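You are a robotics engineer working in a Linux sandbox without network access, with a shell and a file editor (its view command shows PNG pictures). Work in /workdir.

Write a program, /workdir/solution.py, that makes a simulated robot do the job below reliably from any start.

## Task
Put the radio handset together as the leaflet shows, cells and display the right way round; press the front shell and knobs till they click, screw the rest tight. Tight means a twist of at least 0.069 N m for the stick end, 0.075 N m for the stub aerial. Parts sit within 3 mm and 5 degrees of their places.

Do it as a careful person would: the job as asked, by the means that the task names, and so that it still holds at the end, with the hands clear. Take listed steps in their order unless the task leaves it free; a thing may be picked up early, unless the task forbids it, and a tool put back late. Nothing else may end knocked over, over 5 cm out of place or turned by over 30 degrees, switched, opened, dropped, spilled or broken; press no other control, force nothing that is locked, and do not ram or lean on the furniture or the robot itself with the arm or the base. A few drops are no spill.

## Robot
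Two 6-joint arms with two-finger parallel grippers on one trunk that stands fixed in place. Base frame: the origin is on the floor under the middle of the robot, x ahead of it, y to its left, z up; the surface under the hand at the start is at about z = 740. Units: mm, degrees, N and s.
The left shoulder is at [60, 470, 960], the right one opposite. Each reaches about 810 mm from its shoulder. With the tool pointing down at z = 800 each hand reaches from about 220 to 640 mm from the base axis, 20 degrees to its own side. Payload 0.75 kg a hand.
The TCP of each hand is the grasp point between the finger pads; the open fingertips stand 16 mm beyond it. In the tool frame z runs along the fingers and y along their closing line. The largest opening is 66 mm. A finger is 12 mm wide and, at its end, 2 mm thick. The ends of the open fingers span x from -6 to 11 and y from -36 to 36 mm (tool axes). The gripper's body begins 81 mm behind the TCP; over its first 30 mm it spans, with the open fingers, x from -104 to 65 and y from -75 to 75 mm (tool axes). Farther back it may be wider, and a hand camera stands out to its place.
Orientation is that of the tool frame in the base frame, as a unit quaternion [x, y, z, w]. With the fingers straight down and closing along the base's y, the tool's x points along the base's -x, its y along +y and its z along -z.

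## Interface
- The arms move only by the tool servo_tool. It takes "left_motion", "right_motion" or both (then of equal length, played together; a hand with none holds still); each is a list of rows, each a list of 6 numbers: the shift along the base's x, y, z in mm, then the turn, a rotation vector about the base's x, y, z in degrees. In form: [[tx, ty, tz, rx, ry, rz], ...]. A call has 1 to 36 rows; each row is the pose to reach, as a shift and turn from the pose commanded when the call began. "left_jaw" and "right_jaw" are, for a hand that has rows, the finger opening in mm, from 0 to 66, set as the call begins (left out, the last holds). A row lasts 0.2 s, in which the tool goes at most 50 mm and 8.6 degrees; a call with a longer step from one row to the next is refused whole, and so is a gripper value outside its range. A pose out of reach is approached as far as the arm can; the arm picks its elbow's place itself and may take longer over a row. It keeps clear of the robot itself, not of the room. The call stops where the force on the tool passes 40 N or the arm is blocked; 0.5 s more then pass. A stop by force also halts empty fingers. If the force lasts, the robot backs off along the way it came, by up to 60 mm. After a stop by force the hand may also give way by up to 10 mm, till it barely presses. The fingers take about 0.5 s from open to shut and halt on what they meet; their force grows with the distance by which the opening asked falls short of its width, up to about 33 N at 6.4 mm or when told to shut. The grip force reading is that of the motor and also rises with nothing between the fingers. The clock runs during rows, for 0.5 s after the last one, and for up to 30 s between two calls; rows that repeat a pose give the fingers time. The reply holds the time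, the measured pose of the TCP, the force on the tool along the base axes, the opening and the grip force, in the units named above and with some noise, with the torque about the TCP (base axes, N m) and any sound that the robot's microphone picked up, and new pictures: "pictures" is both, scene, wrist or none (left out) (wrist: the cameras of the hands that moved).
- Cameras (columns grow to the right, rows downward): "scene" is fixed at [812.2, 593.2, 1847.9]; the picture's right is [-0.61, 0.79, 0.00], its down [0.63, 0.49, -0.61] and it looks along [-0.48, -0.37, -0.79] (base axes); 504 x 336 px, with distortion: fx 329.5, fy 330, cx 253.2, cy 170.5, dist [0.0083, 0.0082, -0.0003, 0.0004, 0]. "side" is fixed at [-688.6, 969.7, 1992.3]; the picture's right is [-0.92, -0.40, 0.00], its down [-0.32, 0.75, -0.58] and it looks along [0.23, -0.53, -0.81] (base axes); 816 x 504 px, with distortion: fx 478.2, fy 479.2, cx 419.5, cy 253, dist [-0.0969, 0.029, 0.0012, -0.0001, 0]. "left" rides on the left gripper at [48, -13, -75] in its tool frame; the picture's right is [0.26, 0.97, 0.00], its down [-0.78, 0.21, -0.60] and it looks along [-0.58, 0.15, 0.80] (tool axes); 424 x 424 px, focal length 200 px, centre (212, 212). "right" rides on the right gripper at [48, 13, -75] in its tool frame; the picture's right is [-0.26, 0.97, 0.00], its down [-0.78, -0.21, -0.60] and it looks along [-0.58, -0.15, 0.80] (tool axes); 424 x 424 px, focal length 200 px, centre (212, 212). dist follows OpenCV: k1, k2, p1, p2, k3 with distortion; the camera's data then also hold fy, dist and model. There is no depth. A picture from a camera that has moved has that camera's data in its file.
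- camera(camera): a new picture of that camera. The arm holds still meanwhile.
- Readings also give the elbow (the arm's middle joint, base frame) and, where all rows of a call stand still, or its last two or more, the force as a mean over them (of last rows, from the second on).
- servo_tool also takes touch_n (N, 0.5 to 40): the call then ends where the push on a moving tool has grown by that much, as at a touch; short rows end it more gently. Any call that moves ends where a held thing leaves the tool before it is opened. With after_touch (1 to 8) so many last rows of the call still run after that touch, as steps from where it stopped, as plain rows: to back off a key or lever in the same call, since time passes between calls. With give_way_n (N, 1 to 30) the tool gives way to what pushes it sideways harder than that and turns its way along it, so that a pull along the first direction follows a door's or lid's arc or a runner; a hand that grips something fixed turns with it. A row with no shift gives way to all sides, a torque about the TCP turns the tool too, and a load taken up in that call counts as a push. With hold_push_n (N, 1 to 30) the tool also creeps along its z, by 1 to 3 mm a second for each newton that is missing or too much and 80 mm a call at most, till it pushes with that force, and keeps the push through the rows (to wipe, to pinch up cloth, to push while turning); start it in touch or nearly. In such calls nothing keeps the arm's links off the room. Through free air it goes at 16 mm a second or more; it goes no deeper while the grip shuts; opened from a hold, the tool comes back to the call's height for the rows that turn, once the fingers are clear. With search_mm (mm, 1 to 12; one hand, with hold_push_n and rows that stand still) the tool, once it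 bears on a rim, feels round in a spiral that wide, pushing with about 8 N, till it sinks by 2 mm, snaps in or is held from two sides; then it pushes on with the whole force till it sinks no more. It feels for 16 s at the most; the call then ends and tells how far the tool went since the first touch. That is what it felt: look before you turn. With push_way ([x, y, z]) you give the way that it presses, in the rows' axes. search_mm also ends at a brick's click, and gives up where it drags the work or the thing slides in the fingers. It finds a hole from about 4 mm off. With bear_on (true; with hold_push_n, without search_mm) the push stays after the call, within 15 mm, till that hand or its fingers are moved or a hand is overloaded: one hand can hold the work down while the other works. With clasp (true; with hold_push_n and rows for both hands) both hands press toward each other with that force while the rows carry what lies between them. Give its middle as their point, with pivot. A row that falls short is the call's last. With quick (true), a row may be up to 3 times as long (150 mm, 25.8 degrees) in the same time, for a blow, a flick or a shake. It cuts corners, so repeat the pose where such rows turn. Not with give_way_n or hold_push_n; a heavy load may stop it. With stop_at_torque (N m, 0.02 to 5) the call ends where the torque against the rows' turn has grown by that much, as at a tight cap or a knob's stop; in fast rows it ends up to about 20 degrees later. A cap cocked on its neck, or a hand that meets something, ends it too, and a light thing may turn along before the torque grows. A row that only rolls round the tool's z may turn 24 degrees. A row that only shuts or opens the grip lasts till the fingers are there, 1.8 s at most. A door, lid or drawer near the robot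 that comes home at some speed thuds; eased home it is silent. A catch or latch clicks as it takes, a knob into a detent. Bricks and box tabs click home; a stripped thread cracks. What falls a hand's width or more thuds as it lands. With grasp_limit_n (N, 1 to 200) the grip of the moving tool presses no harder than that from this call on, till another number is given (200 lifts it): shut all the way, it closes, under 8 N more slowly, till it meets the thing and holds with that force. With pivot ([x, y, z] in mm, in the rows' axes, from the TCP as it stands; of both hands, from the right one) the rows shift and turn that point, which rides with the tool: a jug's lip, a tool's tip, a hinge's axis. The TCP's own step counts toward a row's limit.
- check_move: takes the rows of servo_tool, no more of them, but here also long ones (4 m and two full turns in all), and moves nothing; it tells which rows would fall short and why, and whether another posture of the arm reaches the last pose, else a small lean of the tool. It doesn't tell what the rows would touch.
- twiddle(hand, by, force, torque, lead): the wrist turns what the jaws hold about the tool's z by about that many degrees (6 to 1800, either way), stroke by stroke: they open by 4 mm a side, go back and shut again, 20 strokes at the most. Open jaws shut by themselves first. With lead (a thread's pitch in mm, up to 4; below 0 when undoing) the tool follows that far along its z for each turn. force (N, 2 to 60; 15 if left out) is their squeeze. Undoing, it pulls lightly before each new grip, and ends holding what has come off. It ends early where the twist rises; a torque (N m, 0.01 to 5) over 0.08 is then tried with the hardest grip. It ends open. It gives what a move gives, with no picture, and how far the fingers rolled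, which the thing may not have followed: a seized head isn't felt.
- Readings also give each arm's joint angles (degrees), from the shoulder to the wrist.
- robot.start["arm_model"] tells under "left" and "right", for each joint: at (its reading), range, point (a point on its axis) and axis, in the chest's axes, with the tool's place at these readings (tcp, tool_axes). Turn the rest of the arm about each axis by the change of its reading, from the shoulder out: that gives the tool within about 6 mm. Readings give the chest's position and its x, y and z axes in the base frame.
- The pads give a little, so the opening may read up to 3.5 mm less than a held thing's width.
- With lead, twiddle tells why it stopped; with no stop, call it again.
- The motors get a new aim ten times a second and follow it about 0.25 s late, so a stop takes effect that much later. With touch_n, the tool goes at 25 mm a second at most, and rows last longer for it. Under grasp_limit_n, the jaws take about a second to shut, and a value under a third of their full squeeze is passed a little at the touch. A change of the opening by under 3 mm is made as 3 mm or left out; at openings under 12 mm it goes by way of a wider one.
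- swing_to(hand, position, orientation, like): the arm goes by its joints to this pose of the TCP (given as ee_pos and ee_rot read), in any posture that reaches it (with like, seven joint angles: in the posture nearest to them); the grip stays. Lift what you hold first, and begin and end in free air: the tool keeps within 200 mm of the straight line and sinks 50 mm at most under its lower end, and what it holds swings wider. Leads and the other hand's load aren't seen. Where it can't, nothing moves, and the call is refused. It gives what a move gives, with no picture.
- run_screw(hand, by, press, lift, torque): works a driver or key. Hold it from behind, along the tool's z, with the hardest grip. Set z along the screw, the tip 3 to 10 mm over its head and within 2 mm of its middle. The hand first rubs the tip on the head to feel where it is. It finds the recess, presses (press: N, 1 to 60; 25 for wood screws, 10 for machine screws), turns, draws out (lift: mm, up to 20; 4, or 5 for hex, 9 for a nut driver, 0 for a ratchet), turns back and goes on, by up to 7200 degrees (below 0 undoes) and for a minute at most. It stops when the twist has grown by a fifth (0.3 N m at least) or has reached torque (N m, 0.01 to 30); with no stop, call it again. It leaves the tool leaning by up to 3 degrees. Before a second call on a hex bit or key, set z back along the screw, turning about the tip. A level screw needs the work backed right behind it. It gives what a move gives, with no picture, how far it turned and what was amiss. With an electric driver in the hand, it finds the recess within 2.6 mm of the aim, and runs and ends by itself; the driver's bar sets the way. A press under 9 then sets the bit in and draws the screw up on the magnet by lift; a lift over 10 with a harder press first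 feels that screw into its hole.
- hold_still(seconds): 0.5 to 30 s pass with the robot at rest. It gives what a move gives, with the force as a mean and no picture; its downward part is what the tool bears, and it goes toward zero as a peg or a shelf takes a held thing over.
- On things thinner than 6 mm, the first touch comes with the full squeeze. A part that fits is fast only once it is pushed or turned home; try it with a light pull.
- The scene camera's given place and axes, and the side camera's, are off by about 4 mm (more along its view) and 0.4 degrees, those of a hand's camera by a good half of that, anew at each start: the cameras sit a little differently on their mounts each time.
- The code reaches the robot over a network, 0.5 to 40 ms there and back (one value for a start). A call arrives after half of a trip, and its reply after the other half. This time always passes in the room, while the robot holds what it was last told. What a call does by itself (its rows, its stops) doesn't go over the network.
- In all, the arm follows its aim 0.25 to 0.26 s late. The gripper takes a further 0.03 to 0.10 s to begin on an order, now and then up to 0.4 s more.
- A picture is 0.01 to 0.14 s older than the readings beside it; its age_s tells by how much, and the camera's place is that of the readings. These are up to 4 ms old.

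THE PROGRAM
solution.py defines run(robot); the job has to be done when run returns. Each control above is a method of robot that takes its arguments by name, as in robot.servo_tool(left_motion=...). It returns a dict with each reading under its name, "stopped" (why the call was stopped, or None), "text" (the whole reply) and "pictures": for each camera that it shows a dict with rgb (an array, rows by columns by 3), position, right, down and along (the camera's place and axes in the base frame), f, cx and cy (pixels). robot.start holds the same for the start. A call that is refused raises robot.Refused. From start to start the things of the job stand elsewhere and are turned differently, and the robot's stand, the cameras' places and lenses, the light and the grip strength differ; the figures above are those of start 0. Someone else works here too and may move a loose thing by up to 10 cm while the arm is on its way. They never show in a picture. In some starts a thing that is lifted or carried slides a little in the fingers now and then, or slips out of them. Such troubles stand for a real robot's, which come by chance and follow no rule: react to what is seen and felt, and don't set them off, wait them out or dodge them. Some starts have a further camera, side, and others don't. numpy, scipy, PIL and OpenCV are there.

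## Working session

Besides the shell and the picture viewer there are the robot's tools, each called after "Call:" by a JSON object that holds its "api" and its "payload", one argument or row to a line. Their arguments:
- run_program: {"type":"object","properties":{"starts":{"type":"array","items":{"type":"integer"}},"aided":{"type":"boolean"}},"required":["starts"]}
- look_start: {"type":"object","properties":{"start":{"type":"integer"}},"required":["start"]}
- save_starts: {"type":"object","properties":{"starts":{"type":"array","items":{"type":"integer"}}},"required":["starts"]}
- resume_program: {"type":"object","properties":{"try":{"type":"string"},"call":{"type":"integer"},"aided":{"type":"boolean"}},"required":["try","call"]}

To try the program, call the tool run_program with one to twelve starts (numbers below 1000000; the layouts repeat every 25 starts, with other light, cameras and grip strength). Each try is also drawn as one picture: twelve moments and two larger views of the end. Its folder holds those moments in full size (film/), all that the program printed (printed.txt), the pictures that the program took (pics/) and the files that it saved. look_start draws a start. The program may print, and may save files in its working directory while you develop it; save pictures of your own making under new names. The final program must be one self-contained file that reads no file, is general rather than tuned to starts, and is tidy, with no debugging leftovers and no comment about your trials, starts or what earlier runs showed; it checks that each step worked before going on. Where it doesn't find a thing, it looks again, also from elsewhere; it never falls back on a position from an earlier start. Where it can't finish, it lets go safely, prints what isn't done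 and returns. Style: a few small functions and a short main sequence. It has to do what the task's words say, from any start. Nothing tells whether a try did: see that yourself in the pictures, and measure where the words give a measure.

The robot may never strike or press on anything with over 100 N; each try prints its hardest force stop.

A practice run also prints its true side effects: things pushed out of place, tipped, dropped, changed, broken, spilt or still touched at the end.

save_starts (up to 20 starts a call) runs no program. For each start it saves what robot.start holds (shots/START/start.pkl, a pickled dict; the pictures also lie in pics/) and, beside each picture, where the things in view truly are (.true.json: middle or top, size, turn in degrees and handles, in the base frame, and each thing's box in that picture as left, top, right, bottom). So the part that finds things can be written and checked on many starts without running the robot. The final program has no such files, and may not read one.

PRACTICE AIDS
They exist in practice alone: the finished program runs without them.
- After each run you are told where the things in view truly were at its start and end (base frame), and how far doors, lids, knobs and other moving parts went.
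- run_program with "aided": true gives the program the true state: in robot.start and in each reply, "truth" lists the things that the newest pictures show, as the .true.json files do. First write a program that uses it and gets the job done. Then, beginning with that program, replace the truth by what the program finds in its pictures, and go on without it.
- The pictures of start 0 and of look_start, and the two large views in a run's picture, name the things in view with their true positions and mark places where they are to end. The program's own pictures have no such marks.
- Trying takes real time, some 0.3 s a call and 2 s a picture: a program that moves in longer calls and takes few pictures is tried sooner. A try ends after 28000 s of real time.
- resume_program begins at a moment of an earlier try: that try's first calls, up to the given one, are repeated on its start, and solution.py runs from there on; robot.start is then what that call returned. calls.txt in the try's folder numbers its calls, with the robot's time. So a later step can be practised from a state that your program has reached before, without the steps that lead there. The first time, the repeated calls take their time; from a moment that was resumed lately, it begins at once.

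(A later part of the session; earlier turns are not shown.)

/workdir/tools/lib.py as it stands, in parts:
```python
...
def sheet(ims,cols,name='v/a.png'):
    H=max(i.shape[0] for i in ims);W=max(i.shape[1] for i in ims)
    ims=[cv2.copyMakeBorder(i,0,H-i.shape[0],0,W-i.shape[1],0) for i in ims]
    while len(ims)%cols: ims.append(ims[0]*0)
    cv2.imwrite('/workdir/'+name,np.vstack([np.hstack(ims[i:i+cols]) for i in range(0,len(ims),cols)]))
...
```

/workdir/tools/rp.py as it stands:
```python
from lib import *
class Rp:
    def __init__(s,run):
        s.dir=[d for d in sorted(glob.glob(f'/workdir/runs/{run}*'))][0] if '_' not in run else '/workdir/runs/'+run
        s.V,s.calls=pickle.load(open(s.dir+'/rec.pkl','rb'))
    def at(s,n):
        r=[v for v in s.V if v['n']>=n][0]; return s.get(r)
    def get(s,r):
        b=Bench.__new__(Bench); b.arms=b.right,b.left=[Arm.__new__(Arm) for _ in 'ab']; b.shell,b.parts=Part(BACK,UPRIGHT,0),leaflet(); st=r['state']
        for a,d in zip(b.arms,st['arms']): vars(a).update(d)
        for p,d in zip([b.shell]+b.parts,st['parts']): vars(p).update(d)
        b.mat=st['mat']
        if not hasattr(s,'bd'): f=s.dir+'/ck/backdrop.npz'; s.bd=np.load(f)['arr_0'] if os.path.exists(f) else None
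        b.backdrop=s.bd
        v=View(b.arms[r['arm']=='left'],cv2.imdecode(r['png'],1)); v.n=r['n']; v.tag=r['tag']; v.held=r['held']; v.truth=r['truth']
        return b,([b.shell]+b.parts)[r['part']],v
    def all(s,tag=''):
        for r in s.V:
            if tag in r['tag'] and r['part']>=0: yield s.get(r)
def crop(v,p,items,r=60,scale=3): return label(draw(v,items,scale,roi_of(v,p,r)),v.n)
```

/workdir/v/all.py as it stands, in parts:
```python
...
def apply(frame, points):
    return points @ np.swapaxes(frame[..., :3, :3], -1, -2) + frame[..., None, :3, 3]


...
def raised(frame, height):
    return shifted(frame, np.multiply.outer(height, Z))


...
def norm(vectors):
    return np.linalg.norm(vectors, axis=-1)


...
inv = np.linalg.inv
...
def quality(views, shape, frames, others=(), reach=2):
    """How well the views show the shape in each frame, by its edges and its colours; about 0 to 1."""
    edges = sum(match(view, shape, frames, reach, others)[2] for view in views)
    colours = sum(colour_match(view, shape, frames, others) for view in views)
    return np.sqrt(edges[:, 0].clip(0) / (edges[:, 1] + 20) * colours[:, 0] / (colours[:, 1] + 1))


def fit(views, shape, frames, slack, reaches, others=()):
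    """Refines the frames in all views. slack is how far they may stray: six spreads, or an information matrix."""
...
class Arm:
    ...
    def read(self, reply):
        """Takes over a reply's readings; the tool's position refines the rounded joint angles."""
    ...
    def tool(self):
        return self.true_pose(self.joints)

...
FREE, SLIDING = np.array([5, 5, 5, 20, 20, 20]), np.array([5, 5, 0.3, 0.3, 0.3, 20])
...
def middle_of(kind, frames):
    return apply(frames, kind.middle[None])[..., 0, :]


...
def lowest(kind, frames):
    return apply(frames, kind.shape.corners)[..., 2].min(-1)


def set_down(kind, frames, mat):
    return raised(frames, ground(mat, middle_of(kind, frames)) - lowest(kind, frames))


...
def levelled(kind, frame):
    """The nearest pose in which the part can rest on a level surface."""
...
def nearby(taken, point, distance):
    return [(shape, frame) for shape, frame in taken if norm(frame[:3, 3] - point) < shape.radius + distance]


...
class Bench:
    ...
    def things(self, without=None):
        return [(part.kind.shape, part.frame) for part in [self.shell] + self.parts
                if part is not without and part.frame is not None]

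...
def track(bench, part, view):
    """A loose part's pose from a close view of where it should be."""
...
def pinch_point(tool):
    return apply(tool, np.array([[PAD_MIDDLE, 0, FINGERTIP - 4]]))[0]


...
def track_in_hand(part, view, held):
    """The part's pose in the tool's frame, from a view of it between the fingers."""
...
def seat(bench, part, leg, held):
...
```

```bash
cd /workdir/tools; cat > t10.py <<'E'
from rp import *
for run in ('021_start23','021_start0','021_start5'):
  r=Rp(run); last=None
  for b,p,v in r.all('insert'):
    if p.kind.name==last: continue
    last=p.kind.name
    v.shade=.8
    h=track_in_hand(p,v,v.held)
    c=p.kind.shape.corners; mid=((c.max(0)+c.min(0))/2)[None]
    key=p.kind.name.split()[-1][:6]; key='radio' if 'radio' in p.kind.name else key
    ts=[t for t in v.truth if key in t['name'] and 'centre' in t]
    e0,e1=(apply(v.tool@x,mid)[0] for x in (v.held,h))
    t=min(ts,key=lambda t:norm(e1-t['centre']))
    lo=lambda x: lowest(p.kind,v.tool@x)
    print(run[-2:],v.n,p.kind.name[:8].ljust(8),'foot err prior %.1f fit %.1f'%(lo(v.held)-t['foot_top_z'][0],lo(h)-t['foot_top_z'][0]),'xy',(e1-t['centre'])[:2],'shell z %.1f'%(b.shell.frame[2,3]-740))
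E
python t10.py
```

```text
23 90 radio mo foot err prior 3.9 fit 1.5 xy [-2.55  1.74] shell z 0.2
23 109 cell     foot err prior 0.6 fit -1.1 xy [-3.77  0.79] shell z 0.6
23 166 display  foot err prior 0.5 fit 0.3 xy [-2.81  1.61] shell z 0.5
23 225 red togg foot err prior -1.2 fit -0.6 xy [-2.96  1.95] shell z -0.2
23 265 yellow t foot err prior 0.6 fit 1.0 xy [-3.11  0.97] shell z 0.0
23 305 green to foot err prior 1.1 fit 1.5 xy [-2.85  1.31] shell z -0.1
23 343 white to foot err prior 0.7 fit 0.7 xy [-3.16  1.01] shell z 0.2
23 380 potentio foot err prior 4.6 fit 4.0 xy [-4.24  0.8 ] shell z 0.4
23 473 red gimb foot err prior 4.0 fit 2.0 xy [-2.78  0.58] shell z -0.0
23 508 blue gim foot err prior 1.6 fit 2.2 xy [-3.27  0.9 ] shell z 0.3
t0 93 radio mo foot err prior 1.3 fit 1.1 xy [-1.93 -0.44] shell z 0.3
t0 110 cell     foot err prior 4.5 fit 5.1 xy [-1.31 -1.02] shell z 0.5
t0 153 display  foot err prior -1.4 fit -0.2 xy [-2.08 -0.3 ] shell z 0.3
t0 169 red togg foot err prior 0.6 fit 0.4 xy [-2.67 -0.93] shell z 0.3
t0 207 yellow t foot err prior 0.3 fit 0.8 xy [-1.94 -0.24] shell z 0.0
t0 244 green to foot err prior 0.7 fit 0.7 xy [-1.67 -1.01] shell z 0.4
t0 279 white to foot err prior 1.2 fit 1.2 xy [-1.95 -1.25] shell z 0.5
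t0 318 potentio foot err prior 1.0 fit 1.2 xy [-2.08 -0.83] shell z 0.6
t0 379 red gimb foot err prior 0.8 fit 0.9 xy [-1.78 -0.86] shell z 0.3
t0 425 blue gim foot err prior 0.7 fit 0.2 xy [-2.31 -0.17] shell z -0.1
t5 91 radio mo foot err prior 1.8 fit 1.3 xy [-2.26 -1.51] shell z 0.4
t5 108 cell     foot err prior 0.2 fit -1.4 xy [-2.22 -2.67] shell z 0.6
t5 152 display  foot err prior -2.8 fit -1.4 xy [-1.95 -1.92] shell z 0.6
t5 195 red togg foot err prior 7.2 fit 5.9 xy [-4.91 -2.97] shell z 0.6
t5 212 yellow t foot err prior 1.2 fit 1.4 xy [-2.5 -1.8] shell z 0.3
```

```bash
cd /workdir/tools; cat > t10.py <<'E'
from rp import *
for run,n in (('021_start23',90),('021_start23',380),('021_start23',473),('021_start5',195),('021_start0',110)):
    r=Rp(run); b,p,v=r.at(n); key=p.kind.name.split()[-1][:6]; key='radio' if 'radio' in p.kind.name else key
    print(run,n,p.kind.name)
    for k,name,st,kw,x in r.calls:
        if n-6<=k<n and 'left_ee_pos' in x:
            b.left.read(x); T=b.left.tool
            ts=[t for t in x['truth'] if key in t['name'] and 'centre' in t]
            t=min(ts,key=lambda t:norm(T[:3,3]-t['centre']))
            print('  ',k,st.split('/')[-1],'t %.1f'%x['time_s'],'in tool',apply(inv(T),np.array([t['centre']]))[0],'tilt',t['tilt'],'w',b.left.opening, 'z %.0f'%T[2,3])
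E
python t10.py
```

```text
021_start23 90 radio module
   84 pick t 152.7 in tool [ 2.55 -1.2  16.98] tilt 0 w 42.2 z 780
   85 pick t 153.8 in tool [ 2.71 -1.51 18.25] tilt 0 w 42.2 z 781
   86 pick t 155.0 in tool [ 3.87 -3.76 15.97] tilt 0 w 42.2 z 779
   87 pick t 156.5 in tool [ 4.43 -3.11 15.77] tilt 0 w 30.7 z 779
   88 pick t 158.2 in tool [ 3.73 -3.01 15.04] tilt 0 w 30.7 z 798
   89 travel t 165.3 in tool [ 2.69  2.74 18.97] tilt 2 w 30.7 z 788
021_start23 380 potentiometer
   374 pick t 674.7 in tool [ 2.97 -5.92 30.08] tilt 0 w 24.4 z 804
   375 pick t 675.8 in tool [ 2.58 -2.24 33.14] tilt 0 w 24.4 z 807
   376 pick t 677.8 in tool [ 3.8  -2.49 10.84] tilt 0 w 24.4 z 785
   377 pick t 679.3 in tool [ 3.25 -3.31 10.35] tilt 0 w 12.9 z 784
   378 pick t 681.0 in tool [ 3.93 -2.87 10.91] tilt 0 w 12.9 z 804
   379 travel t 686.2 in tool [ 0.61 -1.02 14.95] tilt 1 w 12.9 z 798
021_start23 473 red gimbal
   467 pick t 831.7 in tool [ 5.15 -4.25  4.14] tilt 0 w 59.9 z 783
   468 pick t 832.9 in tool [ 3.46 -5.07  6.88] tilt 0 w 59.9 z 786
   469 pick t 834.0 in tool [ 4.53 -4.51  5.54] tilt 0 w 59.9 z 784
   470 pick t 835.5 in tool [ 4.07 -3.15  5.58] tilt 0 w 48.8 z 784
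   471 pick t 837.3 in tool [ 4.93 -3.34  5.78] tilt 0 w 48.8 z 803
   472 travel t 844.5 in tool [4.03 2.74 9.36] tilt 1 w 48.8 z 794
021_start5 195 red toggle
   189 pick t 342.2 in tool [ 4.09 -1.13 34.31] tilt 0 w 23.9 z 812
   190 pick t 344.2 in tool [ 3.74 -1.   12.11] tilt 0 w 23.9 z 790
   191 pick t 345.8 in tool [ 3.71 -2.24 11.84] tilt 0 w 12.8 z 790
   192 pick t 347.5 in tool [ 3.74 -2.03 12.07] tilt 0 w 12.8 z 808
   193 travel t 352.0 in tool [ 1.85  3.25 13.37] tilt 2 w 12.8 z 828
   194 travel t 356.3 in tool [-2.48  0.8  12.92] tilt 2 w 12.8 z 798
021_start0 110 cell
   104 pick t 181.4 in tool [ 9.38 -7.94 38.03] tilt 21 w 27.8 z 799
   105 pick t 182.6 in tool [ 7.84  0.48 33.5 ] tilt 21 w 27.8 z 792
   106 pick t 184.5 in tool [ 1.34  0.05 14.1 ] tilt 21 w 27.8 z 772
   107 pick t 186.1 in tool [ 0.98 -0.1  13.87] tilt 20 w 16.8 z 772
   108 pick t 187.8 in tool [ 1.26  0.27 13.64] tilt 21 w 16.8 z 792
   109 travel t 193.5 in tool [ 2.28 -1.74 13.88] tilt 8 w 16.8 z 791
```

```bash
cd /workdir; awk -F'[][]' '$2>=183 && $2<=203' runs/021_start5/log.txt | cut -c1-170
```

```text
[183]   track [379.5  28.7 759.3] tilt 2 moved [ 2.1 -0.3  5.3  0.6  1.6 -1.7] q 0.91 truth err [-0.8 -2.5  4.9] tilt 0
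[183] == part 5 red toggle real 268s cpu 35s
[183]  plan left cost 0.0 final True w 14.0 open 24.0 tilt 2/0 from [379.5  28.7 759.3] tilt 2 to [531.9 485.4 745. ] tilt 0
[187]   track [379.6  29.6 760.3] tilt 2 moved [ 0.1  0.9  1.  -0.8  0.7  2.8] q 0.87 truth err [-0.4 -1.3  5.9] tilt 0
[189]     move ['pick'] [ 0.6  0.1  0.3  0.2 -0.3 -0.4] F [1.4, -1.3, 1.8] w 23.9
[190]     move ['pick'] [ 0.2  0.3 -1.9 -0.1  0.1  0.1] F [-0.3, -0.7, 0.5] w 23.9
[192]     move ['pick'] [-0.   1.  -1.8  0.3 -0.1 -0. ] F [0.9, 0.2, -1.9] w 12.8
[195]   in hand moved [0. 0. 0. 0. 0. 0.]
[195]   handset moved [ 0.1 -1.  -0.3  0.3  0.3 -0.1]
[196]     move ['insert'] [-2.7  0.1 -1.2  0.1  0.6  0.2] F [-1.3, -0.6, 2.2] w 12.8
[197]     move ['insert'] [ 0.5  0.1  0.1  0.1 -0.1 -0. ] F [1.0, -0.3, -2.2] w 12.8
[198]     move ['insert'] [-0.   0.5  2.   0.1  0.  -0.1] F [-3.0, 0.5, 4.1] w 12.8
[199]     move ['seat'] [ 2.1  0.2  8.8  0.  -0.6  0. ] F [-4.8, 0.0, 14.9] w 12.8
[201]     move ['let_go'] [ 0.6 -0.4 -0.3 -0.2 -0.1  0. ] F [1.9, 0.5, -2.7] w 23.8
[202]     move ['let_go'] [-1.6 -0.1 -0.8 -0.   0.3  0. ] F [-1.0, 0.2, -2.3] w 23.8
[202] == part 6 yellow toggle real 300s cpu 36s
[202]  plan left cost 0.3 final True w 14.0 open 24.0 tilt 0/0 from [348.9  32.  740.1] tilt 0 to [508.8 478.  744.1] tilt 0
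```

```bash
cd /workdir/tools; cat > t10.py <<'E'
from rp import *
r=Rp('021_start5'); ims=[]
for n in (183,187):
    b,p,v=r.at(n); k=p.kind; others=nearby(b.things(p),p.frame[:3,3],80)
    f=track(b,p,v); g=fit([v],k.shape,set_down(k,levelled(k,f)[None],b.mat),SLIDING,(6,4,3,2,2),others)[0][0]
    for x in (f,g):
        print(x[:3,3],quality([v],k.shape,x[None],others)); ims.append(crop(v,middle_of(k,x)+5*Z,[(k.shape,x)],r=50,scale=3))
sheet(ims,4)
E
python t10.py
```

```text
[379.53  28.71 759.27] [0.91]
[378.31  29.01 754.13] [0.81]
[379.61  29.62 760.25] [0.87]
[378.08  29.34 754.16] [0.79]
```

View /workdir/v/a.png

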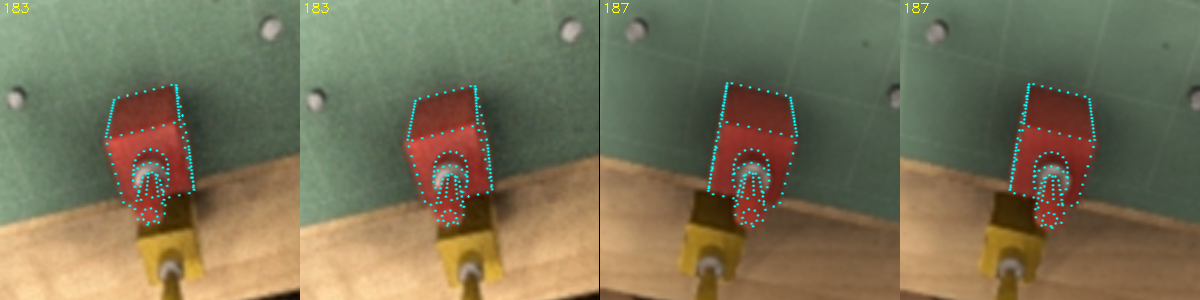

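```bash
cd /workdir/tools; cat > inh.py <<'E'
from rp import *
import lib
def variant(part, view, held, sp, starts=(0,)):
    lever = np.cross(view.tool[:3, :3].T, (view.tool @ held)[:3, 3] - pinch_point(view.tool)).T
    moves = np.block([[view.tool[:3, :3], lever], [np.zeros((3, 3)), view.tool[:3, :3]]]) * sp
    moves[:3, 3:] *= np.pi / 180
    fr = fit([view], part.kind.shape, raised(view.tool @ held, -np.array(starts,float)), inv(moves @ moves.T), (8, 6, 4, 3, 2, 2))[0]
    q=quality([view],part.kind.shape,fr)
    return inv(view.tool) @ fr[(q-.004*np.array(starts)).argmax()], q.max()
VAR=[([1.5,.5,.8,.5,3,.5],(0,)),([1,.5,3,.5,3,.5],(0,)),([.6,.5,3,.5,2,.5],(0,)),([1,.5,1,.5,3,.5],(0,4,8)),([.6,.5,1.5,.5,2,.5],(0,4,8))]
if __name__=='__main__':
  R=[]
  for run in sys.argv[1:]:
    r=Rp(run); last=None; rows=[]
    for b,p,v in r.all('insert'):
        if p.seat.tobytes()==last: continue
        last=p.seat.tobytes(); v.shade=.8
        c=p.kind.shape.corners; mid=((c.max(0)+c.min(0))/2)[None]
        key=p.kind.name.split()[-1][:6]; key='radio' if 'radio' in p.kind.name else 'front' if 'front' in p.kind.name else key
        ts=[t for t in v.truth if key in t['name'] and 'centre' in t]
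        if not ts: continue
        t=min(ts,key=lambda t:norm(apply(v.tool@v.held,mid)[0]-t['centre']))
        E=[apply(v.tool@h,mid)[0]-t['centre'] for h in [v.held]+[variant(p,v,v.held,*a)[0] for a in VAR]]
        rows.append((v.n,p.kind.name,E))
    A=np.array([x[2] for x in rows]); A[:,:,:2]-=np.median(A[:,1,:2],0); R.append(A)
    for (n,k,_),e in zip(rows,A):
        if abs(e[:,2]).max()>2.2 or norm(e[:,:2]).max()>2: print(run[-4:],n,k[:8].ljust(8),' | '.join('%4.1f %4.1f'%(norm(x[:2]),x[2]) for x in e))
  A=np.vstack(R); print('rms xy',np.sqrt((A[...,:2]**2).sum(-1).mean(0)),'z mean',A[...,2].mean(0),'sd',A[...,2].std(0))
E
python inh.py 021_start23 021_start0 021_start5
```

```text
rt23 90 radio mo  0.4  3.8 |  0.8  1.7 |  0.6  0.6 |  0.6  0.6 |  0.6  1.2 |  0.6  0.8
rt23 128 cell      0.2  0.0 |  0.8 -0.0 |  0.7  0.3 |  0.6  1.4 |  1.3 -2.9 |  1.0 -1.5
rt23 265 yellow t  0.7  1.3 |  0.2  1.9 |  0.7  3.0 |  0.1  1.9 |  0.2  1.9 |  0.1  1.8
rt23 380 potentio  0.3  4.3 |  1.3  3.7 |  0.7  2.4 |  0.6  2.3 |  0.2  0.5 |  0.2  0.6
rt23 473 red gimb  0.8  4.0 |  0.6  3.6 |  0.6  3.6 |  0.6  3.6 |  0.6  3.6 |  0.6  3.6
rt23 508 blue gim  0.8  1.6 |  0.3  2.1 |  0.3  2.2 |  0.3  2.3 |  0.3  2.2 |  0.3  2.2
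art0 110 cell      0.6  2.6 |  0.7  3.3 |  0.8  3.6 |  0.7  3.4 |  0.7  3.3 |  0.7  3.3
art0 128 cell      1.6  1.3 |  1.0  2.4 |  0.9  3.0 |  1.5  2.3 |  1.1  2.5 |  1.5  2.2
art0 169 red togg  0.8  0.3 |  0.7  0.2 |  0.7 -0.3 |  0.7 -0.5 |  1.5 -2.6 |  0.7 -0.3
art5 108 cell      0.3  0.3 |  0.4 -0.0 |  0.5 -1.1 |  0.4 -1.0 |  0.7 -3.1 |  0.5 -1.7
art5 130 cell      0.6  1.4 |  0.4  0.9 |  0.2 -0.3 |  0.2 -0.5 |  0.3 -2.3 |  0.2 -2.1
art5 152 display   1.0 -3.0 |  0.6 -0.8 |  0.4  0.5 |  0.4  0.4 |  0.5 -0.3 |  0.4  0.2
art5 195 red togg  2.7  6.9 |  2.6  5.8 |  1.8  3.8 |  1.8  3.7 |  1.5  2.9 |  1.7  3.2
rms xy [0.83 0.76 0.68 0.67 0.69 0.66] z mean [1.13 1.29 1.49 1.36 0.74 0.99] sd [1.78 1.37 1.18 1.09 1.64 1.28]
```

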